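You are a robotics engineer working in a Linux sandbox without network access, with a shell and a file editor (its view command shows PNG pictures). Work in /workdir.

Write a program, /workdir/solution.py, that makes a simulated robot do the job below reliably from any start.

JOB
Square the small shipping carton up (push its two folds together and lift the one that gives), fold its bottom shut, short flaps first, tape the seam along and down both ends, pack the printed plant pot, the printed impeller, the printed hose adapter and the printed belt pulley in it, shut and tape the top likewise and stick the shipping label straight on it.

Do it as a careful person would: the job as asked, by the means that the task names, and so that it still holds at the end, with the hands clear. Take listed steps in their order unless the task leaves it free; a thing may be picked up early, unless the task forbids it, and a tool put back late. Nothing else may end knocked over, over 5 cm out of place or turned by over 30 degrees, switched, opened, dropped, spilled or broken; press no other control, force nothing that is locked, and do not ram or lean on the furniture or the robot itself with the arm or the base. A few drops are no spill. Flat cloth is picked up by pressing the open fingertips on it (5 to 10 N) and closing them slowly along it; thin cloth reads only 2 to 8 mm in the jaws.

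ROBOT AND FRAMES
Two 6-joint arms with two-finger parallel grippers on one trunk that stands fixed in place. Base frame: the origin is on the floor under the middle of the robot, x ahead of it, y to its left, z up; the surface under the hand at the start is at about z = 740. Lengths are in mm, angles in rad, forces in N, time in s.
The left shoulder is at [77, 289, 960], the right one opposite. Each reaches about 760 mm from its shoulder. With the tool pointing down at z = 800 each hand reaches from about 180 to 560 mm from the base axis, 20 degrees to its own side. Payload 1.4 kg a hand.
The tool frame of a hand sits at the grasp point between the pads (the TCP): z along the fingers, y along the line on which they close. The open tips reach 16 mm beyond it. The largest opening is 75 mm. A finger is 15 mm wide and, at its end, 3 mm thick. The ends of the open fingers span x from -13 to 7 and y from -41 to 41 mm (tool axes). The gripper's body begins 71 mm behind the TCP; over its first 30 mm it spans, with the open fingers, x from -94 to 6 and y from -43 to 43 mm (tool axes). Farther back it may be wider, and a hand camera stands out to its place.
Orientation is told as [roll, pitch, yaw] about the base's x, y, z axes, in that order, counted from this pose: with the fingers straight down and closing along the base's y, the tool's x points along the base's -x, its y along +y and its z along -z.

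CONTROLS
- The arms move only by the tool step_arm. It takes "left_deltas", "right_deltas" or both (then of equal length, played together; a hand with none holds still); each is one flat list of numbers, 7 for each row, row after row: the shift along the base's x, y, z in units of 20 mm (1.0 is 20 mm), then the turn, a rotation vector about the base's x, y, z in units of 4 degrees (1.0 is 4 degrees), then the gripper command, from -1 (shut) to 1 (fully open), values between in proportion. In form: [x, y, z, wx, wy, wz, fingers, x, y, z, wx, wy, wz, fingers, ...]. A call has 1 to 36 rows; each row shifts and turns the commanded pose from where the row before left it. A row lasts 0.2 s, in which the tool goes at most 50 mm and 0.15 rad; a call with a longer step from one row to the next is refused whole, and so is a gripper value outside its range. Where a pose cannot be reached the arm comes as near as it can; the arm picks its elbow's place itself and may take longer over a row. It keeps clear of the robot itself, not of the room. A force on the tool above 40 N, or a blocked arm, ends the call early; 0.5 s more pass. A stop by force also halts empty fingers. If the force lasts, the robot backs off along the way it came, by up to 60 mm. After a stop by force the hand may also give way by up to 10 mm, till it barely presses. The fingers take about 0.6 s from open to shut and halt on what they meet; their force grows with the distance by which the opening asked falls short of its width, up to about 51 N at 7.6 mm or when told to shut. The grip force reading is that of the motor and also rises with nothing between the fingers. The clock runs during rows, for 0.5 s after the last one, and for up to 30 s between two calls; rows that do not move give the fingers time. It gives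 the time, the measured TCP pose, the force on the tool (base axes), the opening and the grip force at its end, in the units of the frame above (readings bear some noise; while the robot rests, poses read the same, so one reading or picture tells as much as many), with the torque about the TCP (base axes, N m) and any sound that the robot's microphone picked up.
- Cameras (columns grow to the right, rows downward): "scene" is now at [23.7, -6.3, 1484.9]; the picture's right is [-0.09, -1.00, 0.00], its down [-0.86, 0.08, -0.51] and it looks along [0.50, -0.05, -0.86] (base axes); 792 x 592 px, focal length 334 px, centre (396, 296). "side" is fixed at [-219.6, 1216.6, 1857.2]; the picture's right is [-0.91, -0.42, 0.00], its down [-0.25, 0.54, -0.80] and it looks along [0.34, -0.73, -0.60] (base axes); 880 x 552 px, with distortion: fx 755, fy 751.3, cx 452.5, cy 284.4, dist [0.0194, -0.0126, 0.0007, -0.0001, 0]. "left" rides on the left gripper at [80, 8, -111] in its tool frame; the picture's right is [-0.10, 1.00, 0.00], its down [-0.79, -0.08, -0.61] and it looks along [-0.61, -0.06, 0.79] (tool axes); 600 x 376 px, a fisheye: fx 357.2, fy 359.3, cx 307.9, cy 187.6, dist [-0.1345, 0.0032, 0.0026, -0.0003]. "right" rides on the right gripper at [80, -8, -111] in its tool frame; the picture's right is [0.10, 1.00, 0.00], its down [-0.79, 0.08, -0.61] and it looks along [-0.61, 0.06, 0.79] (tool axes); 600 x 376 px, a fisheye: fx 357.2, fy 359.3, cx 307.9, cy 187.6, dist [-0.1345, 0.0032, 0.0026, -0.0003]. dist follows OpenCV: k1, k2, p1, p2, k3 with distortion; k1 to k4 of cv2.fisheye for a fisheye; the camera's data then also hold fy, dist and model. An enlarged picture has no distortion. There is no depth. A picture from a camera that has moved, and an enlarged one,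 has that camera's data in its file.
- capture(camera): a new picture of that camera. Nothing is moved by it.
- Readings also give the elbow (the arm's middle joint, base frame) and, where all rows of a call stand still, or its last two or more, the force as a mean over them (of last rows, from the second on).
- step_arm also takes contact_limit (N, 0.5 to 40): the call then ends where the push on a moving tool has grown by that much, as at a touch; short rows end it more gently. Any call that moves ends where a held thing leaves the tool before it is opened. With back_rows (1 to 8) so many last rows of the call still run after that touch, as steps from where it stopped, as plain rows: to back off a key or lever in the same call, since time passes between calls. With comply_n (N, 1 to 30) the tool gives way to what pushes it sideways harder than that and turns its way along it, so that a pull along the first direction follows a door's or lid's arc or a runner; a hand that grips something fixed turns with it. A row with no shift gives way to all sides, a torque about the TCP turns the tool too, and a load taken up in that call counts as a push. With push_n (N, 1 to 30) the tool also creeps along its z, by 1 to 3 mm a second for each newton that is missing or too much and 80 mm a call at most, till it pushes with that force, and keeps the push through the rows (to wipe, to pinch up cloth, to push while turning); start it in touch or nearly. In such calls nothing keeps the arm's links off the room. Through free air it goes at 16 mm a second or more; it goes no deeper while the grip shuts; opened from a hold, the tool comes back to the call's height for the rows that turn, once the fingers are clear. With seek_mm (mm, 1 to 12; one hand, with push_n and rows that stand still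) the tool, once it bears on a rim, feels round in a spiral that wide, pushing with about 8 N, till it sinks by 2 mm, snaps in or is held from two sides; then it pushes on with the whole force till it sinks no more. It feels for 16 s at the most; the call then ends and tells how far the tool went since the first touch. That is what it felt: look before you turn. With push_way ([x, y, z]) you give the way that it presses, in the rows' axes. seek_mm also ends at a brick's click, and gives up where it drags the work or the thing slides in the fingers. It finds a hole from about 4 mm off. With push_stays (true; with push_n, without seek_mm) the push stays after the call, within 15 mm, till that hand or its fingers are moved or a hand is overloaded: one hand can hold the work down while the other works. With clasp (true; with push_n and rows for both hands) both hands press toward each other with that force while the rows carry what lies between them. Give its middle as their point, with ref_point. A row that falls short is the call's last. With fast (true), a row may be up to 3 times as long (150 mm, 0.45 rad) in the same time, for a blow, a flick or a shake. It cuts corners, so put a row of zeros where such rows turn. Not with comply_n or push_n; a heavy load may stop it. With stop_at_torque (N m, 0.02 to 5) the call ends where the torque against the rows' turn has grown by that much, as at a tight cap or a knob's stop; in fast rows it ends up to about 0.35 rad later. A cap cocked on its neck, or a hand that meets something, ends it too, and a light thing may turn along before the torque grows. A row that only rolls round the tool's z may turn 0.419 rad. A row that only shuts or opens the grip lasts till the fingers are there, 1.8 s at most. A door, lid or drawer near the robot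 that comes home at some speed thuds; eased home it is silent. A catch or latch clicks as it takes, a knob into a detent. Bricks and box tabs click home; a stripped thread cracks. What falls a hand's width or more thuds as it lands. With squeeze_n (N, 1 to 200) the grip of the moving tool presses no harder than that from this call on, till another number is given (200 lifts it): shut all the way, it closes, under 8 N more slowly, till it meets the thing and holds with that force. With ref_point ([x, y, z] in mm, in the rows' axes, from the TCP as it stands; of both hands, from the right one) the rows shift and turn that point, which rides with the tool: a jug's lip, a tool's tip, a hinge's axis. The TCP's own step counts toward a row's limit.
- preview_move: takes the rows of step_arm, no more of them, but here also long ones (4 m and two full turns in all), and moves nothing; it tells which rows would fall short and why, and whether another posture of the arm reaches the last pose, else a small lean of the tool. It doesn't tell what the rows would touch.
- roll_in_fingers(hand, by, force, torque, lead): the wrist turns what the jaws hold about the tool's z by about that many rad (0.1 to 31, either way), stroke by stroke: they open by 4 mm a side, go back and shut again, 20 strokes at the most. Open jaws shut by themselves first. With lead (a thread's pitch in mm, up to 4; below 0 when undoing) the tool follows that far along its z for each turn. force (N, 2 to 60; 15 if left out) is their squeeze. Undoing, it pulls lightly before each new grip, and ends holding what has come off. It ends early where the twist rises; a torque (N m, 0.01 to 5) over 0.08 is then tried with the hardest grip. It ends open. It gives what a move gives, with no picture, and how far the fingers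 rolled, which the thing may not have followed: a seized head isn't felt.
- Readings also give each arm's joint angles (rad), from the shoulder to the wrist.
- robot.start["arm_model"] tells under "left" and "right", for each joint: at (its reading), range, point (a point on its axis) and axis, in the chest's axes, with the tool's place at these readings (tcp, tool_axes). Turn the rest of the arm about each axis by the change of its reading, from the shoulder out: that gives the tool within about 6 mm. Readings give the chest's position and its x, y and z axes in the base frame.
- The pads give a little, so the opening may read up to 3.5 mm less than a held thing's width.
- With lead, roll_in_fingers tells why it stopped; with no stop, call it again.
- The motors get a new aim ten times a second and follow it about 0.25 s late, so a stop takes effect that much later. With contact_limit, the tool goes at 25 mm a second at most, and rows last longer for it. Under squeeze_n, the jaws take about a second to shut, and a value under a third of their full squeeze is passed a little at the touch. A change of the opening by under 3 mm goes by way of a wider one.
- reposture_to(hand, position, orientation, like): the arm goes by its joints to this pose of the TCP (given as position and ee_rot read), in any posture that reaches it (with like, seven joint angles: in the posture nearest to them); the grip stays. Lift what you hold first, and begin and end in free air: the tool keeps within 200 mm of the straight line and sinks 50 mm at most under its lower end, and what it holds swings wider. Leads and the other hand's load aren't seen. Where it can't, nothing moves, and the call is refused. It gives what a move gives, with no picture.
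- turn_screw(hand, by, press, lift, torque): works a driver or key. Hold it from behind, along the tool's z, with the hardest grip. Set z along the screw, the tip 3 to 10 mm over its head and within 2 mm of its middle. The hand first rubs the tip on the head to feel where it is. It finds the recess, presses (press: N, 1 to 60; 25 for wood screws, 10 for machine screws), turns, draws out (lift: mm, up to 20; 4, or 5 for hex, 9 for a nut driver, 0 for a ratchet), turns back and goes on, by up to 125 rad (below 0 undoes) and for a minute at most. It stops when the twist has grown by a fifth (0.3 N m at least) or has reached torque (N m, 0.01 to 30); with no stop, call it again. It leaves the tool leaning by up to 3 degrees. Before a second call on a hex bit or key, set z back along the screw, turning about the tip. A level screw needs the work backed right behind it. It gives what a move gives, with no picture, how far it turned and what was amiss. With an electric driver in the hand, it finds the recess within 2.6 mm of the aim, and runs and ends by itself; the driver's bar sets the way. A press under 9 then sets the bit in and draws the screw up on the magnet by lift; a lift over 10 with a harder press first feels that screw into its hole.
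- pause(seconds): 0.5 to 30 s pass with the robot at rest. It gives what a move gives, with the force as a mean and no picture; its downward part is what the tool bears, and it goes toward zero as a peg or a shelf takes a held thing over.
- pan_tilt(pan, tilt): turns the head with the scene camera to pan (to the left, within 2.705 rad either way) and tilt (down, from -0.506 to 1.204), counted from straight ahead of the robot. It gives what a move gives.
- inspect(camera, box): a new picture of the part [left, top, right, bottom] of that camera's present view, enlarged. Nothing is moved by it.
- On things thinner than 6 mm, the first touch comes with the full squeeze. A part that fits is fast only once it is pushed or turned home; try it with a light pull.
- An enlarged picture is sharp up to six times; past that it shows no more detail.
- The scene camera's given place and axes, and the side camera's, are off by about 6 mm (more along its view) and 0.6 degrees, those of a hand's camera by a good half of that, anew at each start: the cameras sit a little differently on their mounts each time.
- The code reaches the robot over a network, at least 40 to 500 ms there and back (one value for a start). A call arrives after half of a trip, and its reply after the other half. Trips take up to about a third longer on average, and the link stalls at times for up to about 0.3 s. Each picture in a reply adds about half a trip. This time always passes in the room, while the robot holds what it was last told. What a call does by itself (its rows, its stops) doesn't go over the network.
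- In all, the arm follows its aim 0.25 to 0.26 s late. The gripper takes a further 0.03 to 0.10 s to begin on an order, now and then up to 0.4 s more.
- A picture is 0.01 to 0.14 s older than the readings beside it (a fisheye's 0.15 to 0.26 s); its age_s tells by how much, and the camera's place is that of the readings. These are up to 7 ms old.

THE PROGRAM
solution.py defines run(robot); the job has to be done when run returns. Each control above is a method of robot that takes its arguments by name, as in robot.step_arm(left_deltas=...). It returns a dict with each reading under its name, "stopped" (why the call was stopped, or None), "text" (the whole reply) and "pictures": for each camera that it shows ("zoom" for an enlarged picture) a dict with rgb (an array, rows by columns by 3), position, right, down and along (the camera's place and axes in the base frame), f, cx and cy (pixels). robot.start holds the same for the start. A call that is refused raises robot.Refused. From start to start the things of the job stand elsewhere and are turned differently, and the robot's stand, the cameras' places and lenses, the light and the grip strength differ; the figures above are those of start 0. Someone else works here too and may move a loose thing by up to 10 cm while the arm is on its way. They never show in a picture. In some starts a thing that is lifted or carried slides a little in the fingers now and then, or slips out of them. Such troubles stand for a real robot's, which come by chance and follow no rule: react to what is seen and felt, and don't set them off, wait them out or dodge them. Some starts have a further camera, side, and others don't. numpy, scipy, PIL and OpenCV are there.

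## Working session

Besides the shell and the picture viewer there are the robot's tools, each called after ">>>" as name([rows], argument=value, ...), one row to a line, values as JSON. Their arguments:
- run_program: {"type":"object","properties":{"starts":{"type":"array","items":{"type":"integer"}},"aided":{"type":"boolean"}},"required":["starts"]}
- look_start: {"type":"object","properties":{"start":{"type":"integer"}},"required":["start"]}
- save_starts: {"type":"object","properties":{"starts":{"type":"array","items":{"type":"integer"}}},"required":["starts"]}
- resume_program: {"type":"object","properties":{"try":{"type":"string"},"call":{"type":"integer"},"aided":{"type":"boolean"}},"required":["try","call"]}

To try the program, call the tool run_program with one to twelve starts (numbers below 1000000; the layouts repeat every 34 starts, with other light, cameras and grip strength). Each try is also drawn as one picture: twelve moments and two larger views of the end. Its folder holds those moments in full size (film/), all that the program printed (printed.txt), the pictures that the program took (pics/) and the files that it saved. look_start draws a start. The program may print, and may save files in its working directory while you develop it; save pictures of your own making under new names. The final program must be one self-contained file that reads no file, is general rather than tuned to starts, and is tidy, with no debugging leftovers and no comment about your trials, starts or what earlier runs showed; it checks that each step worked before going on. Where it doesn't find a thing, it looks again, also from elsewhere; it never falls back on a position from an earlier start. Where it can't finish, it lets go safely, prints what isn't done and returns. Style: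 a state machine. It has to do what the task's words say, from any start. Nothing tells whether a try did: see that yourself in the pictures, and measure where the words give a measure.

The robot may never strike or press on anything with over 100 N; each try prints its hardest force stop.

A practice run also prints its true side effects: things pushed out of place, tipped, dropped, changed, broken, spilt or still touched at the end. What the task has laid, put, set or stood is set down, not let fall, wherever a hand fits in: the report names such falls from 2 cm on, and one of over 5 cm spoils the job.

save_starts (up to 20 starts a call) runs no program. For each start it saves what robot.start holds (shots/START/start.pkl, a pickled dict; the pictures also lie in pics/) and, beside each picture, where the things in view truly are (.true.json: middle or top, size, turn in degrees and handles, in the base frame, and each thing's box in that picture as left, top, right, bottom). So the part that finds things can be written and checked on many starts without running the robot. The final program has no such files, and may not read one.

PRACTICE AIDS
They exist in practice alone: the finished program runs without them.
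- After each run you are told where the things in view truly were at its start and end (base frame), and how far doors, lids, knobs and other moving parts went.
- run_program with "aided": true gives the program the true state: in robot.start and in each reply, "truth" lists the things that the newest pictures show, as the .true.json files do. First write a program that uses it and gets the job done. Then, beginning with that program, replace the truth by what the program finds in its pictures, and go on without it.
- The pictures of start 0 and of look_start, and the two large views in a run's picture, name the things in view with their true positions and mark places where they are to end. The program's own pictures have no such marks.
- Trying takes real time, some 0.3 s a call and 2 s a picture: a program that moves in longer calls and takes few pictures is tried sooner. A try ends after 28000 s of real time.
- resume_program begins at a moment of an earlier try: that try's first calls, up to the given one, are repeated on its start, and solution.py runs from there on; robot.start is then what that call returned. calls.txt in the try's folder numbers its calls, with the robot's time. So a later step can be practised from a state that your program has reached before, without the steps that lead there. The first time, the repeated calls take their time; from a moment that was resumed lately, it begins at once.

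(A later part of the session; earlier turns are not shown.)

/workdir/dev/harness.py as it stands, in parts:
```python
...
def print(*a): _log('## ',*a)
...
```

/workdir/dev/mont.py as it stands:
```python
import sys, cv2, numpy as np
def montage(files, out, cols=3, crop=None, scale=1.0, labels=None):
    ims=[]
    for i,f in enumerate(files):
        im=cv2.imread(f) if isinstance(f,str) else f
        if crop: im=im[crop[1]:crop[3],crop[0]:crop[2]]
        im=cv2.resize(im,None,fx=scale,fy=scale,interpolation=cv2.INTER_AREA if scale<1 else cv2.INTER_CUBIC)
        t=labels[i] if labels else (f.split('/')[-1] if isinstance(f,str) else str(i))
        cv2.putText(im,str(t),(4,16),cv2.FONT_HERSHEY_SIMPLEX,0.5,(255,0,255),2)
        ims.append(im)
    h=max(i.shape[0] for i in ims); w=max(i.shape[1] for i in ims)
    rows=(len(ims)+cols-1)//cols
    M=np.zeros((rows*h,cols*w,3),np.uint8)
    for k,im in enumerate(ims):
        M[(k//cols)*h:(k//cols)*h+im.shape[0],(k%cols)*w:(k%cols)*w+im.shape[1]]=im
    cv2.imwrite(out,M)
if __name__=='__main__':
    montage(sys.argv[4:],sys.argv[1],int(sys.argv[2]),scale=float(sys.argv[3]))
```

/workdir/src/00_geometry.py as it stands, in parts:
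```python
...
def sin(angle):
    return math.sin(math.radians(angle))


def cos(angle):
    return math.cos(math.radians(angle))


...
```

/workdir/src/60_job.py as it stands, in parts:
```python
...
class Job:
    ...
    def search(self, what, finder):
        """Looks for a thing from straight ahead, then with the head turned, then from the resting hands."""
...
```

```bash
cd /workdir; grep -n "LABEL" src/10_things.py; python3 - <<'E'
import re
def show(f,names):
    s=open('/workdir/src/'+f+'.py').read()
    for n in names:
        m=re.search(r'^( *)def '+n+r'\(.*?(?=^\1(?:def |class )|^[A-Za-z#]|\Z)',s,re.S|re.M)
        print(m.group(0).rstrip()+'\n')
show('10_things',['feeder_boxes'])
show('20_vision',['find_label','refine_label'])
show('40_poses',['label_aim','feeder_aim','label_burden'])
show('50_plan',['best_label_grip'])
show('60_job',['look_for_label','search','return_label','smooth_label','smooth','step','recover','give_up'])
E
```

```text
72:LABEL_LENGTH, LABEL_WIDTH, LABEL_HEIGHT, LABEL_AHEAD = 114.0, 76.0, 75.0, 26.0
73:LABEL = corners((-LABEL_LENGTH / 2, -LABEL_WIDTH / 2, 0), (LABEL_LENGTH / 2, LABEL_WIDTH / 2, 0))
def feeder_boxes(spot):
    return [Box(spot, (-59, -60, 0), (59, 60, 76)), Box(spot, (59, -39, 60), (84, 39, 78))]

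def find_label(view, bench):
    """The label on its dark feeder: its middle, with x towards its free end."""
    dark = view.colour("navy", "black") & (view.silhouette([work_top(bench, 80)]) > 0) & (view.seen > 0)
    speck = np.ones((int(view.focal[0] / 220) | 1,) * 2, np.uint8)
    dark = cv2.morphologyEx(dark.astype(np.uint8), cv2.MORPH_OPEN, speck)
    patches = cv2.findContours(cv2.morphologyEx(dark, cv2.MORPH_CLOSE, speck, iterations=3), cv2.RETR_EXTERNAL, cv2.CHAIN_APPROX_SIMPLE)[0]
    paper = cv2.morphologyEx((view.hsv[2] > .8).astype(np.uint8), cv2.MORPH_CLOSE, speck, iterations=3) > 0
    label = LABEL + vec(LABEL_AHEAD, 0, LABEL_HEIGHT)
    for hull in sorted(map(cv2.convexHull, patches), key=cv2.contourArea, reverse=True)[:4]:
        feeder = cv2.fillConvexPoly(np.zeros(view.size, np.uint8), hull, 1) > 0
        match = Match(view, lambda v: [[Spot(*v).put(FEEDER)], [Spot(*v).put(label)]], view.evidence(feeder), view.evidence(paper))
        for middle in view.blobs(feeder, TABLE + 40, 12000):
            values = match.best([(*middle[:2], yaw) for yaw in range(-180, 180, 8)], (8, 8, 5))
            if match.quality(values) > .85 and match.spill(values) < .1:
                return Spot(*Spot(*values).at(LABEL_AHEAD)[:2], wrap(values[2]))
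    return None

def refine_label(view, carton, label, height=1, dip=0):
    """The label's spot, seen against the carton's top, or None where it is not about there.

    Its free end is so high over that top; from there it dips by an angle and sags further.
    """
    def model(v):
        angles = dip + (v[3] * vec(0, .4, .75, .95, 1) if dip else np.zeros(5))
        line = (LABEL_LENGTH / 2, 0, UPRIGHT + height) + np.cumsum([0 * X] + [leaning(-X, 90 - angle) for angle in angles], 0) * LABEL_LENGTH / 5
        edges = Spot(*v[:3]).put(line[:, None] + LABEL_WIDTH / 2 * vec(Y, -Y))
        return [[np.vstack(pair) for pair in zip(edges, edges[1:])]]

    view.seen = view.silhouette([carton.put(corners((4 - END, 4 - FLANK, UPRIGHT), (END - 4, FLANK - 4, UPRIGHT)))])
    match = Match(view, model, view.evidence(view.colour("paper"), view.colour("black", "slate", "grey")))
    values = match.best([(label.x + x, label.y + y, label.yaw, 15) for x in (-20, 0, 20) for y in (-20, 0, 20)], (6, 6, 5, 8))
    return Spot(*values[:3]) if match.quality(values) > .8 else None

def label_aim(label, height, skew, tilt, depth=13, opening=None):
    """The left fingers above and below the label's free end, at an angle to its length; the label dips by the tilt."""
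    way = heading(label.yaw + 180 + skew)
    tool = rot(label.across, tilt) @ axes(way, cross(Z, way))
    return fingertip(label.at(LABEL_LENGTH / 2, 0, height) + depth * way, tool, opening)

def feeder_aim(label, skew, tilt):
    """The shut fingertips 18 mm over the feeder's top, turned as for taking the label."""
    return label_aim(label, LABEL_HEIGHT + 18, skew, tilt, 0, SHUT).shifted(-38 * label.along)

def label_burden(skew):
    return Burden(np.r_[rot(Y, -skew) @ vec(0, 0, 45), 50][None], 0, np.zeros(3))

def best_label_grip(label, obstacles):
    """The angle to the label's length and the tilt at which the left hand takes it best."""
    def cost(choice):
        grip = label_aim(label, LABEL_HEIGHT, *choice, opening=36)
        poses = [("left", aim) for aim in (feeder_aim(label, *choice), grip, grip.back(40), grip.shifted(70 * label.along + 60 * Z))]
        return Sweep(poses).cost(obstacles, 10, 30) + (choice[0] / 3) ** 2 + (choice[1] / 2) ** 2

    return cheapest(cost, [(skew, tilt) for skew in range(-50, 51, 5) for tilt in (10, 20, 30, 40, 50)])[0]

    def look_for_label(self):
        bench = self.scene.bench
        label = find_label(self.eyes.close_up(bench.at(270, 150, 60), 330), bench) or self.search("label", lambda view: find_label(view, bench))
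        self.scene.feeder = Spot(*label.at(-LABEL_AHEAD)[:2], label.yaw)
        return label

    def search(self, what, finder):
        """Looks for a thing from straight ahead, then with the head turned, then from the resting hands."""
        found = finder(self.eyes.overview())
        for pan in () if found else (-.45, .45, 0):
            view = self.eyes.view(self.eyes.picture(pan, 1.05))
            found = found or finder(view)
        for hand in HANDS:
            if not found and not self.arms.burden[hand] and self.arms.pose(hand).position[2] > 1150:
                found = finder(self.eyes.from_hand(hand))
        if not found:
            raise Trouble(f"the {what} was not found")
        return found

    def return_label(self):
        if self.skew is not None:
            over = label_aim(Spot(*self.scene.feeder.at(20)[:2], self.scene.feeder.yaw), LABEL_HEIGHT + 20, self.skew, 35)
            self.travel(left=over.shifted(70 * Z))
            self.arms.move(8, left=over)
            self.skew = self.arms.burden["left"] = None

    def smooth_label(self):
        arms = self.arms
        self.rest("right")
        self.look_at_carton(lambda: standing_shape(UPRIGHT), least=.6)
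        label = self.look_at_label()
        if not label:
            raise Trouble("the label is not on the carton")
        self.travel(right=smoothing_aim(label, 0, UPRIGHT + 35))
        for along in (0, 38):
            arms.move(10, right=smoothing_aim(label, along, UPRIGHT + 30))
            self.smooth(label, along, 7)
            arms.move(10, right=[arms.aim["right"].free(), arms.aim["right"].free().shifted(35 * Z)])
        self.rest("right")
        label = self.look_at_label()
        if not label:
            raise Trouble("the label did not stay on the carton")
        if label.off(self.scene.carton)[1] < 8:
            self.finished("stick the label on")
        return "done"

    def smooth(self, label, along, force):
        height = UPRIGHT + 4 - self.arms.touch(right=(smoothing_aim(label, along, UPRIGHT + 4), -Z))["right"]
        self.arms.move(8, right=smoothing_aim(label, along, height, force))

    def step(self):
        """Runs one state. After trouble the job recovers and goes on at self.retry, by default that same state."""
        state = self.state
        self.visits[state, self.top] += 1
        if self.visits[state, self.top] > MOST_VISITS.get(state, 5):
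            state = "give_up"
        if state != "recover":
            self.retry = state
        try:
            self.state = getattr(self, state)()
        except Trouble as trouble:
            print(f"{state}: {trouble}")
            self.state = "recover"

    def recover(self):
        self.let_go()
        for part in PARTS if self.plan else ():
            if part not in self.scene.parts and part not in self.packed:
                self.look_for_lost(part)
        return self.retry

    def give_up(self):
        """Leaves the hands free and the gun where it was found."""
        self.hold = None
        for tidy_up in (self.let_go, self.return_label, self.let_go) + (self.return_gun, self.let_go) * 2 * bool(self.gun_home):
            with suppress(Trouble):
                tidy_up()
        return "done"
```

```bash
cd /workdir/runs/128_start52/pics; python3 /workdir/dev/mont.py /workdir/view/a.png 2 .8 655_zoom.png 679_zoom.png 670_zoom.png 671_zoom.png; cd /workdir; sed -n '/^class Arms/,$p' src/30_arms.py | head -230
```

```text
class Arms:
    """Moves the two arms and keeps track of what they were last told."""

    def __init__(self, robot):
        self.robot = robot
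        self.reading = robot.start
        self.burden = dict.fromkeys(HANDS)
        self.opening = {hand: self.width(hand) for hand in HANDS}
        self.aim = {hand: self.pose(hand) for hand in HANDS}
        self.command = dict(self.aim)
        self.sounds = []

    def pose(self, hand):
        return Aim(vec(self.reading[hand + "_position"]), Rotation.from_euler("xyz", self.reading[hand + "_ee_rot"]).as_matrix() @ DOWN)

    def width(self, hand):
        return float(self.reading[hand + "_gripper_width"])

    def grip_force(self, hand):
        return float(self.reading[hand + "_finger_force"])

    def spheres(self, hand):
        return arm_spheres(hand, joints(hand, self.pose(hand))[0], max(0, min(WIDE, self.width(hand))), self.burden[hand])

    def room_for(self, hand, aim):
        """How far an arm at an aim keeps from the other one as that was last told, which is what the robot goes by."""
        other = OTHER[hand]
        return separation(arm_spheres(hand, joints(hand, aim)[0]), arm_spheres(other, joints(other, self.command[other])[0], self.opening[other]))

    def note(self, reply):
        self.reading = reply
        self.sounds += [line for line in reply["text"].splitlines() if line.startswith("heard")]

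    def heard(self, sound):
        return any(sound in line for line in self.sounds)

    def pause(self, seconds):
        self.note(self.robot.pause(seconds=seconds))

    def move(self, speed=25, turn=7, squeeze=None, again=True, **ways):
        """Plays aims (one or a list for each hand) together, at so many mm and degrees a row at the most."""
        ways = {hand: way if isinstance(way, list) else [way] for hand, way in ways.items()}
        rows = {hand: [] for hand in ways}
        for aims in zip(*ways.values()):
            deltas = {}
            for hand, aim in zip(ways, aims):
                before, after = self.command[hand], within_reach(hand, command_for(hand, aim, self.burden[hand]))
                deltas[hand] = (after.position - before.position, turn_between(before.axes, after.axes))
                self.aim[hand], self.command[hand] = aim, after
                self.opening[hand] = self.opening[hand] if aim.opening is None else aim.opening
            count = max(1, *(math.ceil(max(norm(shift) / speed, norm(angle) / turn)) for shift, angle in deltas.values()))
            for hand, (shift, angle) in deltas.items():
                rows[hand] += [[*shift / count / 20, *angle / count / 4, self.opening[hand] / WIDE * 2 - 1]] * count
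        try:
            self.play(rows, **({"squeeze_n": squeeze} if squeeze else {}))
        except Trouble as trouble:      # friction may hide a push, so that a pressing arm counts as blocked
            if not again or "blocked" not in str(trouble) or not any(way[-1].loads for way in ways.values()) or len(rows[hand]) > 36:
                raise
            self.move(8, 4, again=False, **{hand: ways[hand][-1].eased(.85) if hand in ways else self.aim[hand] for hand in HANDS})

    def play(self, rows, **options):
        idle = {hand: self.pose(hand) for hand in HANDS if hand not in rows}
        for first in range(0, len(next(iter(rows.values()))), 36):
            try:
                self.note(self.robot.step_arm(**{hand + "_deltas": [float(v) for row in rows[hand][first:first + 36] for v in row]
                                                 for hand in rows}, **options))
                if self.reading["stopped"]:         # a stop tells both arms to stay where they are
                    self.command.update(idle)
                fault = self.reading["stopped"] or ("out of reach" in self.reading["text"] and "a pose was out of reach")
            except self.robot.Refused as refusal:
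                fault = str(refusal)
            if fault:
                for hand in rows:
                    self.aim[hand] = self.command[hand] = self.pose(hand)
                raise Trouble(f"the move ended early: {fault}")

    def fingers(self, hand, opening, squeeze=200):
        """Opens or shuts the fingers and gives their width."""
        self.move(squeeze=squeeze, **{hand: self.aim[hand].opened(opening)})
        return self.width(hand)

    def beyond(self, hand, aim, point=None):
        """How far a point that rides with the tool, by default its tip, is from where the aim puts it."""
        point, pose = aim.tip if point is None else point, self.pose(hand)
        return pose.position + pose.axes @ aim.axes.T @ (point - aim.position) - point

    def touch(self, most=30, **feelers):
        """Feels along a way from an aim, for each hand (aim, way), till the tool bears on something.

        The command leads by a little more than friction makes the tool lag, and a tool that does not follow it is in touch.
        Gives how far along the way that is.
        """
        depths, leads, lags = dict.fromkeys(feelers, 0.0), dict.fromkeys(feelers, 10.0), dict.fromkeys(feelers, 11.0)
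        for step in range(18):
            self.move(4, **{hand: aim.free().shifted((depths[hand] + leads[hand]) * way) for hand, (aim, way) in feelers.items()})
            found = {hand: self.beyond(hand, aim) @ way for hand, (aim, way) in feelers.items()}
            if step and all(abs(found[hand] - depths[hand]) < 2.5 for hand in feelers):
                return found
            if max(found.values()) > most:
                break
            lags = {hand: min(lags[hand], depths[hand] + leads[hand] - found[hand]) for hand in feelers}
            depths, leads = found, {hand: max(10, lag + 6) for hand, lag in lags.items()}
        raise Trouble("nothing was felt where it should be")

    def settle(self, hand):
        """Takes out what the tool, in free air, has come to rest off its aim."""
        aim = self.aim[hand]
        error = aim.position - self.pose(hand).position
        if norm(error) > 2:
            self.move(**{hand: aim.shifted(.8 * error)})

    def resync(self, hand):
        """Tells the arm its command afresh and in full, since a stop leaves it open what it was last told."""
        command = self.command[hand]
        with suppress(self.robot.Refused):
            self.note(self.robot.reposture_to(hand=hand, position=command.position.tolist(), like=list(self.reading[hand + "_joint angles"]),
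                                              orientation=Rotation.from_matrix(command.axes @ DOWN).as_euler("xyz").tolist()))

    def travel(self, obstacles, speed=36, **goals):
        """Brings hands to their aims through free air, round the obstacles and each other."""
        here = {hand: joints(hand, self.pose(hand))[0] for hand in HANDS}
        ways = {}
        for hand, goal in goals.items():
            q, spare = joints(hand, within_reach(hand, goal))
            if spare < 0:
                raise Trouble(f"the {hand} hand cannot reach {goal.position.round()}")
            other = OTHER[hand]
            beside = arm_spheres(other, here[other], self.opening[other], self.burden[other])

            def room(angles):
                spheres = arm_spheres(hand, angles, WIDE if goal.opening else self.opening[hand], self.burden[hand])
                wrist = spheres[12]
                return min(clearance(spheres, obstacles + TRUNK), separation(spheres, beside) - 20,
                           math.hypot(wrist[0] - 60, wrist[1] - 300 * SIDE[hand]) - 70 if wrist[0] > 0 else -1)

            route = find_route(np.clip(here[hand], LOWEST, HIGHEST), q, room)
            if route is None:
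                raise Trouble(f"no way found for the {hand} arm")
            ways[hand], here[hand] = self.spread(hand, [here[hand]] + route, speed), q
        if len(ways) == 2:
            count = max(map(len, ways.values()))
            both = {hand: way + way[-1:] * (count - len(way)) for hand, way in ways.items()}
            shapes = [[arm_spheres(hand, q, WIDE, self.burden[hand]) for q in both[hand]] for hand in HANDS]
            turns = [both] if min(map(separation, *shapes)) > 50 else [{hand: way} for hand, way in ways.items()]
        else:
            turns = [ways]
        for together in turns:
            self.move(48, 8.4, **{hand: [links(hand, q)[0].opened(goals[hand].opening) for q in way[:-1]] + [goals[hand]]
                                  for hand, way in together.items()})

    @staticmethod
    def spread(hand, route, speed):
        """One set of joint angles a row along a route, slower at its corners and ends."""
        rows = []
        for a, b in zip(route, route[1:]):
            poses = [links(hand, q)[0] for q in np.linspace(a, b, 9)]
            count = 8 * max(max(norm(p.position - o.position) / speed, norm(turn_between(o.axes, p.axes)) / (speed / 4.7))
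                            for o, p in zip(poses, poses[1:]))
            pace = np.r_[.5, np.ones(max(0, math.ceil(count - 1))), .5]
            rows += [a + share * (b - a) for share in np.cumsum(pace) / pace.sum()]
        return rows


def rest_aim(hand):
    return links(hand, REST)[0]
```

View /workdir/view/a.png

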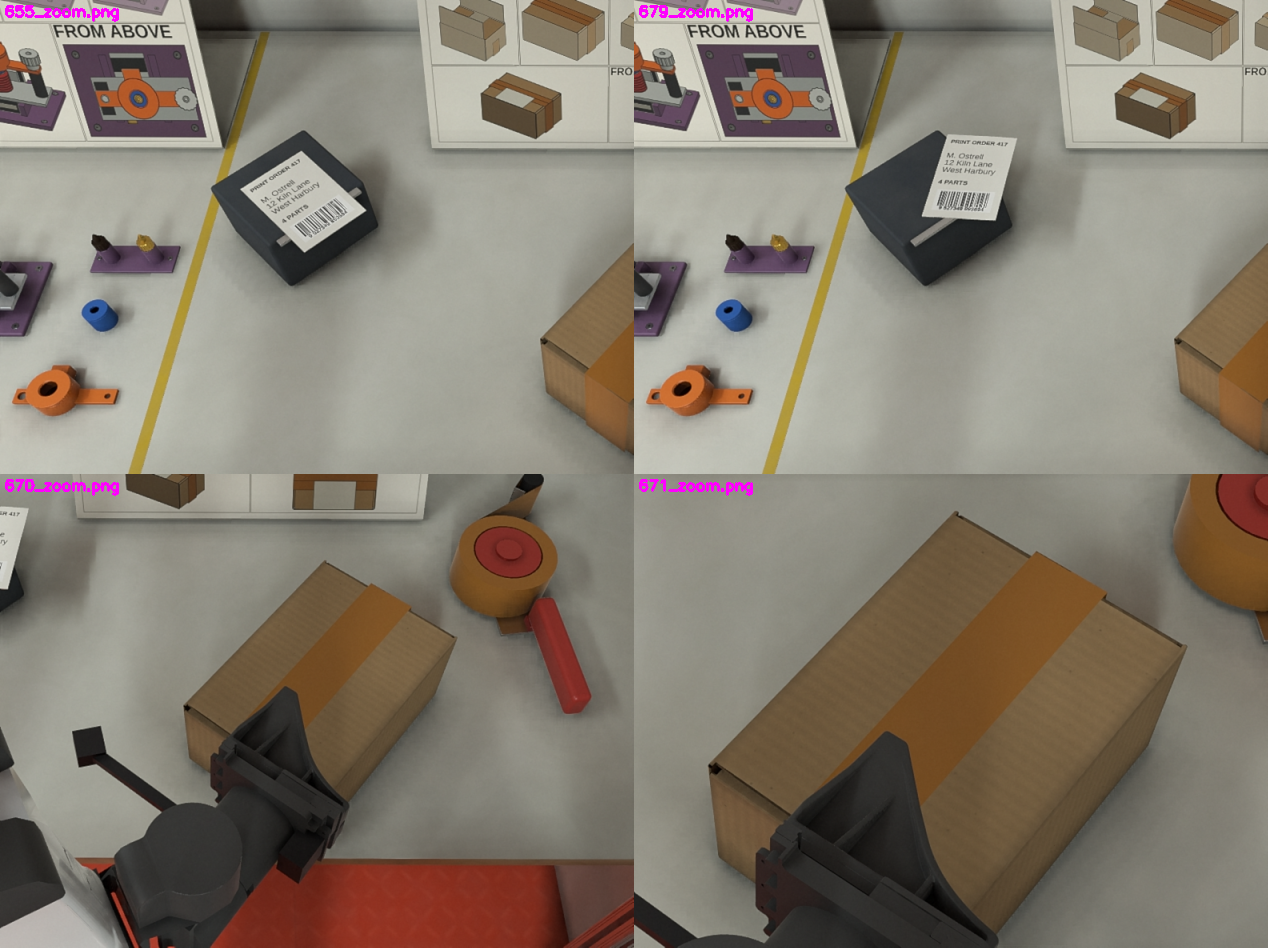

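```bash
cd /workdir; for s in 52 55 39; do grep -A16 "^== fetch_label" runs/128_start$s/log.txt | head -15 | cut -c1-110; done; for r in runs/12[23]_start*; do echo $r $(grep -h "find_label" $r/log.txt | tail -1 | cut -c18-40) $(grep -A40 "^== fetch_label" $r/log.txt | grep "labe.* fin " | grep -o "w[0-9.]*" | tr '\n' ' '); done
```

```text
== fetch_label call 602
   > find_label #603 592,307,-136 | 592,307,815 y-45.0 t0
#604 1237s fetch_labe:882 tra |l 582,293,856 e4,-2,3 F-2,2,4 w0.0 g35
#605 1239s fetch_labe:883 tou |l 580,293,823 e2,-1,0 F-2,1,2 w0.0 g34
#606 1241s fetch_labe:883 tou |l 580,293,814 e2,-1,1 F-1,1,1 w0.0 g35
#607 1242s fetch_labe:883 tou |l 581,293,811 e2,-1,7 F-2,1,4 w0.0 g35
#608 1243s fetch_labe:883 tou |l 581,293,811 e3,-1,10 F-4,1,5 w0.0 g34
#609 1245s fetch_labe:884 fet |l 542,255,829 e4,-1,-4 F1,1,-3 w0.0 g35
#610 1246s pinch_labe:895 pin |l 536,251,814 e2,0,1 F-3,1,3 w36.0 g0
#611 1247s pinch_labe:896 set |l 536,251,814 e4,-1,1 F5,0,-4 w36.0 g0
#612 1249s pinch_labe:899 pin |l 561,276,807 e1,-2,1 F-4,1,4 w36.0 g0
#613 1250s pinch_labe:900 fin |l 560,275,808 e1,-2,1 F-3,1,2 w0.0 g48
#614 1255s fetch_labe:887 fet |l 502,219,887 e2,0,-4 F5,0,-4 w0.0 g39
#615 1256s fetch_labe:889 fet |l 502,219,933 e2,1,-4 F4,-3,-2 w0.0 g39
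== stick_label call 615
== fetch_label call 604
   > find_label #605 543,257,-135 | 542,257,815 y-45.0 t0
#606 1241s fetch_labe:882 tra |l 530,245,856 e1,1,3 F2,0,4 w0.0 g39
#607 1243s fetch_labe:883 tou |l 529,244,823 e0,0,0 F-1,0,2 w0.0 g38
#608 1244s fetch_labe:883 tou |l 529,243,813 e0,-1,0 F-1,0,0 w0.0 g38
#609 1246s fetch_labe:883 tou |l 529,244,805 e0,0,2 F-3,2,4 w0.0 g38
#610 1247s fetch_labe:883 tou |l 530,245,806 e1,1,11 F-3,0,4 w0.0 g39
#611 1249s fetch_labe:884 fet |l 492,205,831 e1,0,-2 F2,-1,-3 w0.0 g39
#612 1251s pinch_labe:895 pin |l 483,206,809 e1,0,1 F-1,0,6 w36.0 g0
#613 1252s pinch_labe:899 pin |l 514,223,803 e-1,-1,1 F-1,0,2 w36.0 g0
#614 1253s pinch_labe:900 fin |l 514,223,804 e0,-1,2 F-2,-1,1 w0.0 g48
#615 1259s fetch_labe:887 fet |l 454,164,884 e0,0,-3 F0,3,-2 w0.0 g49
#616 1260s fetch_labe:889 fet |l 454,164,928 e0,0,-4 F2,1,-2 w0.0 g49
== stick_label call 616
   > fit_carton #617 440,-72,148 [] q0.96 | C 483,-8,792 y-32.0 t90 in 442,-72,748 bb=90 bt=90 fb=90 ft=90 lb=
== fetch_label call 555
   > find_label #556 618,170,-137 | 618,170,815 y-47.0 t0
#557 1158s fetch_labe:882 tra |l 607,160,855 e3,3,2 F-4,3,1 w0.0 g43
#558 1160s fetch_labe:883 tou |l 607,160,826 e3,3,3 F0,0,1 w0.0 g42
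#559 1161s fetch_labe:883 tou |l 607,160,819 e3,3,3 F-7,5,1 w0.0 g43
#560 1162s fetch_labe:883 tou |l 608,159,816 e4,2,7 F-10,8,3 w0.0 g42
#561 1163s fetch_labe:883 tou |l 610,160,816 e5,3,10 F-5,3,2 w0.0 g42
#562 1165s fetch_labe:884 fet |l 567,124,827 e3,4,-6 F-2,2,0 w0.0 g43
#563 1167s pinch_labe:895 pin |l 565,126,830 e1,4,-6 F3,-2,0 w35.9 g0
#564 1168s pinch_labe:896 set |l 564,125,834 e1,6,-7 F0,1,-1 w35.9 g0
#565 1169s pinch_labe:899 pin |l 587,139,818 e1,2,2 F-4,2,0 w35.9 g0
#566 1171s pinch_labe:900 fin |l 588,139,831 e2,2,14 F-3,-1,3 w0.0 g54
#567 1176s fetch_labe:887 fet |l 527,88,891 e2,6,-5 F-2,2,-2 w0.0 g55
#568 1177s fetch_labe:889 fet |l 528,86,942 e2,4,0 F-5,5,-2 w0.0 g55
== stick_label call 568
runs/122_start34 498 523,278,-147 | 524, w0.2 w8.5
runs/122_start35 8 363,294,-161 | 364,29
runs/122_start36 530 500,312,-150 | 501, w0.1 w8.0
runs/122_start40 8 549,304,-136 | 550,30
runs/122_start47 8 581,215,-112 | 581,21
runs/122_start49 556 592,308,-135 | 592, w3.7 w35.6 w0.2 w8.6
runs/122_start50 564 572,331,-127 | 573, w0.4 w8.5
runs/122_start51 585 597,307,-161 | 598, w0.2 w8.5
runs/122_start56 616 712,261,-100 | 714, w0.0 w36.0 w0.1 w8.3
runs/122_start60 543 663,250,-130 | 664, w0.0 w36.2 w0.3 w8.6
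runs/122_start61 604 710,318,-156 | 712, w0.0 w36.0 w0.2 w8.2
runs/122_start62 528 544,268,-99 | 544,2 w0.3 w8.4
runs/123_start35 8 364,294,-161 | 364,29
runs/123_start37 540 635,269,-145 | 636, w0.0 w36.1 w0.0 w36.1 w0.0 w36.1 w0.3
runs/123_start40 519 549,304,-136 | 550, w0.3 w8.5
runs/123_start46 581 600,332,-137 | 600, w0.0 w36.0 w0.0 w36.0 w0.3 w8.5
runs/123_start47 632 583,211,-109 | 583, w0.2 w8.4
runs/123_start58 543 667,308,-105 | 666, w0.3 w8.6
runs/123_start59 674 534,197,-167 | 535, w0.0 w35.9 w0.0 w35.9 w0.3 w8.4
runs/123_start63 642 None | 590,232,795 w0.0 w36.0 w0.0 w36.0 w0.0 w36.0 w0.0 w36.0
runs/123_start64 595 590,307,-136 | 592, w0.2 w8.5
runs/123_start65 505 712,370,-172 | 714, w0.3 w8.7
runs/123_start66 511 642,308,-135 | 642, w0.0 w36.0 w0.0 w36.0 w0.1 w8.2
runs/123_start67 536 581,305,-118 | 581, w0.0 w36.0 w0.0 w36.0 w0.3 w8.4
```

```bash
cd /workdir; ls runs | tail -22 | tr '\n' ' '; ls runs/12[4-7]_start63/*.png | tr '\n' ' '; sed -n '/^class View/,/^def find_flat/p' src/20_vision.py | head -190
```

```text
123_start59 123_start63 123_start64 123_start65 123_start66 123_start67 124_start63 125_start63 126_start63 127_start63 128_start35 128_start38 128_start39 128_start41 128_start42 128_start43 128_start44 128_start48 128_start52 128_start55 128_start57 128_start69 runs/124_start63/film.png runs/124_start63/z_564.png runs/124_start63/z_564_left.png runs/124_start63/z_567.png runs/124_start63/z_567_left.png runs/124_start63/z_570.png runs/124_start63/z_570_left.png runs/124_start63/z_573.png runs/124_start63/z_573_left.png runs/124_start63/z_576.png runs/124_start63/z_576_left.png runs/124_start63/z_579.png runs/124_start63/z_579_left.png runs/124_start63/z_582.png runs/124_start63/z_582_left.png runs/124_start63/z_585.png runs/124_start63/z_585_left.png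 runs/124_start63/z_588.png runs/124_start63/z_588_left.png runs/124_start63/z_591.png runs/124_start63/z_591_left.png runs/124_start63/z_594.png runs/124_start63/z_594_left.png runs/124_start63/z_597.png runs/124_start63/z_597_left.png runs/124_start63/z_600.png runs/124_start63/z_600_left.png runs/125_start63/film.png runs/126_start63/film.png runs/127_start63/film.png class View:
    """A picture with its camera; mount is the camera's small error in place (mm) and turn (degrees), in its own axes."""

    def __init__(self, picture, mount=np.zeros(6), white=None):
        given = np.column_stack([picture[k] for k in ("right", "down", "along")])
        self.position = vec(picture["position"]) + given @ mount[:3]
        self.axes = given @ Rotation.from_rotvec(np.radians(mount[3:])).as_matrix()
        self.focal = vec(picture["f"], picture.get("fy", picture["f"]))
        self.centre = vec(picture["cx"], picture["cy"]) - .5
        self.rgb = np.asarray(picture["rgb"], np.float32)
        self.size = self.rgb.shape[:2]
        self.white = white
        self.seen = np.ones(self.size, np.uint8)
        self.hsv = None

    def pixels(self, points):
        local = (points - self.position) @ self.axes
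        return self.centre + self.focal * local[..., :2] / np.maximum(local[..., 2:], 1)

    def on_level(self, pixels, z):
        slopes = (np.asarray(pixels, float) - self.centre) / self.focal
        rays = slopes @ self.axes[:, :2].T + self.axes[:, 2]
        return self.position + rays * (z - self.position[2]) / rays[..., 2:]

    def sample(self, image, points):
        """The image's values where the points (rows by columns by 3) show; NaN outside of it."""
        at = self.pixels(points).astype(np.float32)
        return cv2.remap(np.asarray(image, np.float32), at[..., 0], at[..., 1], cv2.INTER_LINEAR, borderValue=(np.nan,) * 3)

    def find_white(self):
        """The table's colour: the middle one of the bright, colourless pixels that show the table's level."""
        grid = np.stack(np.meshgrid(np.arange(200., 750, 8), np.arange(-450., 450, 8), [TABLE]), -1)[:, :, 0]
        colours = self.sample(self.rgb, grid).reshape(-1, 3)
        colours = colours[np.isfinite(colours).all(1)]
        plain = colours[colours.min(1) > .72 * colours.max(1)]
        if len(plain) < 20:
            return np.full(3, 140, np.float32)
        return np.median(plain[plain.sum(1) > .6 * np.percentile(plain.sum(1), 85)], 0)

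    def colour(self, *names):
        if self.hsv is None:
            white = self.find_white() if self.white is None else self.white
            self.hsv = cv2.split(cv2.cvtColor(cv2.GaussianBlur(self.rgb, (0, 0), .7) / white, cv2.COLOR_RGB2HSV))
        hue, saturation, value = self.hsv
        mask = np.zeros(self.size, bool)
        for h0, h1, s0, s1, v0, v1 in (COLOURS[name] for name in names):
            mask |= ((hue - h0) % 360 <= (h1 - h0 if h1 > h0 else h1 + 360 - h0)) & (saturation >= s0) & (saturation <= s1) \
                & (value >= v0) & (value <= v1)
        return mask

    def silhouette(self, bodies):
        """The mask of some convex bodies, each given by its points."""
        mask = np.zeros(self.size, np.uint8)
        for body in bodies:
            hull = cv2.convexHull(np.clip(self.pixels(body) * 16, -1e6, 1e6).astype(np.int32))
            cv2.fillConvexPoly(mask, hull, 1, cv2.LINE_8, 4)
        return mask

    def hide(self, bodies):
        self.seen[self.silhouette(bodies) > 0] = 0

    def hide_spheres(self, spheres, grown=10):
        depths = (spheres[:, :3] - self.position) @ self.axes[:, 2]
        for (u, v), depth, radius in zip(self.pixels(spheres[:, :3]), depths, spheres[:, 3]):
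            if depth > 60 and abs(u) + abs(v) < 1e4:
                stretch = math.hypot(1, norm((vec(u, v) - self.centre) / self.focal))
                cv2.circle(self.seen, (int(u), int(v)), int((radius + grown) * stretch * self.focal[0] / depth), 0, -1)

    def evidence(self, mask, neutral=None):
        """+1 where the mask is set, -1 where it is not, and 0 where nothing can be told."""
        votes = np.where(mask, 1, -1).astype(np.float32) * self.seen
        return votes if neutral is None else votes * (mask | ~neutral)

    def blobs(self, mask, z, least_area):
        """The middles of the mask's patches on a level, largest first."""
        _, _, stats, middles = cv2.connectedComponentsWithStats((mask & (self.seen > 0)).astype(np.uint8))
        found = []
        for area, middle in sorted(zip(stats[1:, 4], map(tuple, middles[1:])), reverse=True)[:30]:
            point = self.on_level(middle, z)
            if area * (norm(point - self.position) / self.focal[0]) ** 2 > least_area:
                found.append(point)
        return found


class Match:
    """Fits a model to a picture. The model gives, for its parameters, a list of convex bodies for each evidence."""

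    def __init__(self, view, model, *evidences):
        self.view, self.model, self.evidences = view, model, evidences

    def score(self, values):
        return sum(cv2.mean(evidence, mask)[0] * cv2.countNonZero(mask)
                   for evidence, mask in zip(self.evidences, map(self.view.silhouette, self.model(values))))

    def best(self, guesses, step):
        values = vec(max(guesses, key=self.score))
        for scale in (1, .3):
            simplex = np.vstack([values, values + np.diag(vec(step) * scale)])
            values = minimize(lambda v: -self.score(v), values, method="Nelder-Mead",
                              options=dict(initial_simplex=simplex, xatol=.2, fatol=2, maxfev=70 * len(values))).x
        return values

    def quality(self, values):
        """The share of the model's visible silhouette that has the right colour; 0 where little of it shows."""
        masks = [self.view.silhouette(bodies) > 0 for bodies in self.model(values)]
        votes = np.concatenate([evidence[mask] for evidence, mask in zip(self.evidences, masks)])
        return float((votes > 0).sum() / max(np.count_nonzero(votes), .35 * len(votes), 1))

    def spill(self, values):
        """The share of a rim round the silhouette that has the model's colour too."""
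        mask = self.view.silhouette(self.model(values)[0])
        width = max(3, int(.2 * math.sqrt(mask.sum())))
        rim = cv2.dilate(mask, np.ones((2 * width + 1,) * 2, np.uint8)) > cv2.dilate(mask, np.ones((3, 3), np.uint8))
        return float((self.evidences[0][rim] > 0).mean()) if rim.any() else 1.0


def find_mount(pictures):
    """The head camera's error, from where the edges of the robot's own dark plate show."""
    rim = [(PLATE_FRONT, PLATE_SIDE, PLATE_TOP), (PLATE_FRONT, -PLATE_SIDE, PLATE_TOP),
           (PLATE_BACK, -PLATE_SIDE, PLATE_TOP), (PLATE_BACK, PLATE_SIDE, PLATE_TOP)]
    points = np.vstack([np.linspace(a, b, 34)[1:-1] for a, b in zip(rim, rim[1:] + rim[:1])])
    outward = np.repeat([X, -Y, -X, Y], 32, 0)
    cameras = [{**picture, "rgb": np.zeros((1, 1, 3))} for picture in pictures]
    mount = np.zeros(6)
    for reach, noise in ((28, 4), (10, 1.5), (5, .8)):
        edges = []
        for picture in pictures:
            view = View(picture, mount)
            lines = points[:, None] + np.arange(-reach - 4, reach + 4.1, .5)[:, None] * outward[:, None]
            red = cv2.GaussianBlur(view.sample(view.rgb[..., 0], lines), (9, 1), 1.5)
            brighter = np.nan_to_num((red[:, 8:] - red[:, :-8]) / (red[:, :-8] + 25)) > .3
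            good = np.isfinite(red).all(1) & brighter.any(1)
            at = np.nan_to_num((red[:, 5:-3] - red[:, 3:-5]) * brighter).argmax(1) + 4
            edges.append((good, view.pixels(lines[np.arange(len(at)), at])[good]))

        def misfit(trial):
            gaps = [((View(camera, trial).on_level(pixels, PLATE_TOP) - points[good]) * outward[good]).sum(1)
                    for camera, (good, pixels) in zip(cameras, edges)]
            return np.concatenate(gaps + [trial / vec(4, 4, 8, .4, .4, .4)])

        mount = least_squares(misfit, mount, loss="cauchy", f_scale=noise).x
    return mount


def find_bench(view):
    """The spot where the yellow line meets the table's front edge, with x along the line."""
    grid = np.stack(np.meshgrid(np.arange(150., 1150, 2), np.arange(-700., 900, 2), [TABLE]), -1)[:, :, 0]
    yellow = (np.nan_to_num(view.sample(view.colour("yellow"), grid)) > .4).astype(np.uint8)
    lines = cv2.HoughLines(yellow, 1, math.pi / 360, 90)
    if lines is None:
        return None
    offset, angle = lines[0, 0]
    rows, columns = np.nonzero(yellow)
    on_line = np.abs(columns * math.cos(angle) + rows * math.sin(angle) - offset) < 7
    dx, dy, x, y = cv2.fitLine(grid[rows[on_line], columns[on_line], :2].astype(np.float32), cv2.DIST_HUBER, 0, .01, .01)[:, 0]
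    line = Spot(float(x), float(y), wrap(azimuth((dx, dy)), 180))
    ahead = np.arange(-700., 0, 1)
    strip = line.put(np.stack(np.meshgrid(ahead, np.arange(-750., 0, 10), [0.]), -1)[:, :, 0])
    grey = np.nan_to_num(view.sample(view.colour("grey"), strip)) > .5
    grey &= strip[..., 0] > view.on_level(view.pixels(vec(PLATE_FRONT, 0, PLATE_TOP)), TABLE)[0]
    first = [ahead[row.argmax()] for row in cv2.erode(grey.astype(np.uint8), np.ones((1, 7), np.uint8)) if row.any()]
    if len(first) < 10:
        return None
    return Spot(*line.at(np.percentile(first, 30) - 6)[:2], line.yaw)


def work_top(bench, height=0):
    """The part of the table on which the job's things stand."""
    return bench.put(corners((3, -1010, 0), (620, 75, height)))


def find_gun(view, bench):
    inside = view.silhouette([work_top(bench)]) > 0
    roll = view.evidence(view.colour("orange", "red") & inside, view.colour("black"))
    handle, roller = view.evidence(view.colour("red") & inside), view.evidence(view.colour("black", "tan"))

    def model(v):
        return [[Spot(*v).put(body + GUN_HALF * Z)] for body in (GUN_ROLL, GUN_HANDLE, GUN_ROLLER)]

    match = Match(view, model, roll, handle, roller)
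    for middle in view.blobs(view.colour("orange") & inside, TABLE + 35, 3000)[:3]:
        guesses = [(*(middle + shift * X - rot(Z, yaw) @ vec(33, 11, 0))[:2], yaw) for yaw in range(-180, 180, 8) for shift in (0, 20)]
        values = match.best(guesses, (8, 8, 4))
        if match.quality(values) > .75:
            return Spot(*values)
    return None


def refine_gun(view, gun, height=None):
    """The gun's spot as a hand's camera sees it, on a table of that height, or None where it is not about there."""
```

```bash
cd /workdir; cat > /tmp/d.py <<'E'
import re,glob,math
for f in sorted(glob.glob('/workdir/runs/1[12]?_start*/log.txt')):
    L=open(f).read().split('\n')
    try: i=next(k for k,l in enumerate(L) if l.startswith('== fetch_label'))
    except StopIteration: continue
    lab=None; out=[]; last=None
    for l in L[i:]:
        if l.startswith('== stick') : break
        m=re.search(r'find_label #\d+ (-?\d+),(-?\d+),(-?\d+) \| (-?\d+),(-?\d+)',l)
        if m: lab=[float(x) for x in m.groups()]
        m=re.search(r'labe:\d+ (\w+) \|l (-?\d+),(-?\d+),(-?\d+).* w([\d.]+)(?: g(\d+))?',l)
        if m and lab and m.group(1)=='fin' and float(m.group(5))<8:
            a=math.radians(lab[2]); x,y=float(m.group(2))-lab[0],float(m.group(3))-lab[1]
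            d=57-(x*math.cos(a)+y*math.sin(a)); s=-x*math.sin(a)+y*math.cos(a)
            out.append('d%.0f s%.0f z%s w%s%s'%(d,s,m.group(4),m.group(5),' g'+m.group(6) if m.group(6) else ''))
    if out: print(f.split('/')[3],'%d,%d,%d'%tuple(lab[:3]),' | '.join(out))
E
python3 /tmp/d.py; python3 dev/mont.py view/a.png 3 .8 runs/124_start63/z_5{64,67,70,73,76,79}_left.png
```

```text
111_start0 523,278,-147 d13 s-1 z821 w0.2
118_start10 612,322,-100 d13 s8 z823 w3.4
118_start11 542,257,-136 d17 s4 z820 w4.0
118_start3 681,302,34 d12 s3 z815 w0.0 | d13 s5 z817 w0.0 | d29 s3 z821 w0.0 | d13 s5 z818 w0.0 | d14 s6 z818 w0.0 | d29 s9 z823 w0.0
118_start4 662,262,-106 d11 s7 z816 w0.3
118_start5 617,170,-137 d16 s6 z827 w0.2
118_start8 567,279,-134 d14 s4 z820 w0.1 | d20 s6 z815 w3.8
119_start11 543,257,-136 d8 s3 z826 w0.2
119_start14 545,311,-164 d9 s-3 z811 w0.0 | d15 s-6 z813 w0.2
119_start18 590,306,-136 d12 s1 z808 w0.0 | d15 s1 z809 w0.0 | d23 s-1 z811 w0.0 | d31 s1 z810 w0.3
119_start19 574,345,-163 d10 s-2 z821 w0.2
119_start20 601,239,-129 d9 s1 z828 w0.2
119_start21 540,257,-136 d10 s4 z803 w0.0 | d17 s3 z806 w0.1
119_start23 641,357,-136 d8 s0 z830 w0.0 | d16 s1 z833 w0.4
119_start9 492,257,-135 d8 s-1 z822 w0.0 | d16 s-0 z821 w0.3
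122_start34 523,278,-147 d11 s-0 z822 w0.2
122_start36 500,312,-150 d11 s2 z813 w0.1
122_start49 592,308,-135 d10 s1 z821 w3.7 | d0 s-1 z828 w0.2
122_start50 572,331,-127 d10 s4 z820 w0.4
122_start51 597,307,-161 d10 s-0 z826 w0.2
122_start56 712,261,-100 d4 s9 z821 w0.0 | d8 s15 z821 w0.1
122_start60 663,250,-130 d9 s1 z832 w0.0 | d16 s1 z829 w0.3
122_start61 710,318,-156 d8 s1 z817 w0.0 | d15 s2 z820 w0.2
122_start62 544,268,-99 d9 s7 z823 w0.3
123_start37 635,269,-145 d9 s4 z804 w0.0 | d16 s8 z809 w0.0 | d22 s7 z808 w0.0 | d28 s12 z810 w0.3
123_start40 549,304,-136 d10 s-1 z825 w0.3
123_start46 600,332,-137 d9 s0 z810 w0.0 | d17 s1 z812 w0.0 | d23 s-0 z811 w0.3
123_start47 583,211,-109 d11 s4 z834 w0.2
123_start58 667,308,-105 d6 s6 z831 w0.3
123_start59 534,197,-167 d9 s0 z800 w0.0 | d16 s-0 z804 w0.0 | d24 s1 z804 w0.3
123_start63 600,270,-119 d11 s3 z819 w0.0 | d18 s3 z819 w0.0 | d22 s6 z821 w0.0 | d26 s7 z815 w0.0
123_start64 590,307,-136 d10 s1 z829 w0.2
123_start65 712,370,-172 d10 s1 z836 w0.3
123_start66 642,308,-135 d10 s1 z810 w0.0 | d17 s1 z812 w0.0 | d24 s2 z814 w0.1
123_start67 581,305,-118 d7 s-1 z813 w0.0 | d15 s3 z815 w0.0 | d21 s4 z814 w0.3
126_start63 600,269,-119 d-1 s1 z813 w0.0 g43 | d11 s3 z820 w0.0 g55
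127_start63 600,270,-118 d33 s5 z809 w5.4 g56 | d27 s5 z810 w4.2 g56 | d20 s4 z815 w0.3 g54
128_start38 662,262,-106 d11 s6 z814 w0.2 g57
128_start39 618,170,-137 d14 s2 z831 w0.0 g54
128_start42 567,278,-133 d11 s-1 z819 w0.3 g52
128_start43 491,257,-136 d12 s-1 z821 w0.1 g50
128_start44 612,322,-100 d10 s4 z833 w0.4 g56
128_start48 545,311,-163 d13 s-5 z813 w0.2 g60
128_start52 592,307,-136 d12 s1 z808 w0.0 g48
128_start55 543,257,-135 d12 s4 z804 w0.0 g48
128_start57 641,357,-136 d13 s-1 z827 w0.2 g51
128_start69 363,293,-161 d14 s-6 z834 w0.5 g52
```

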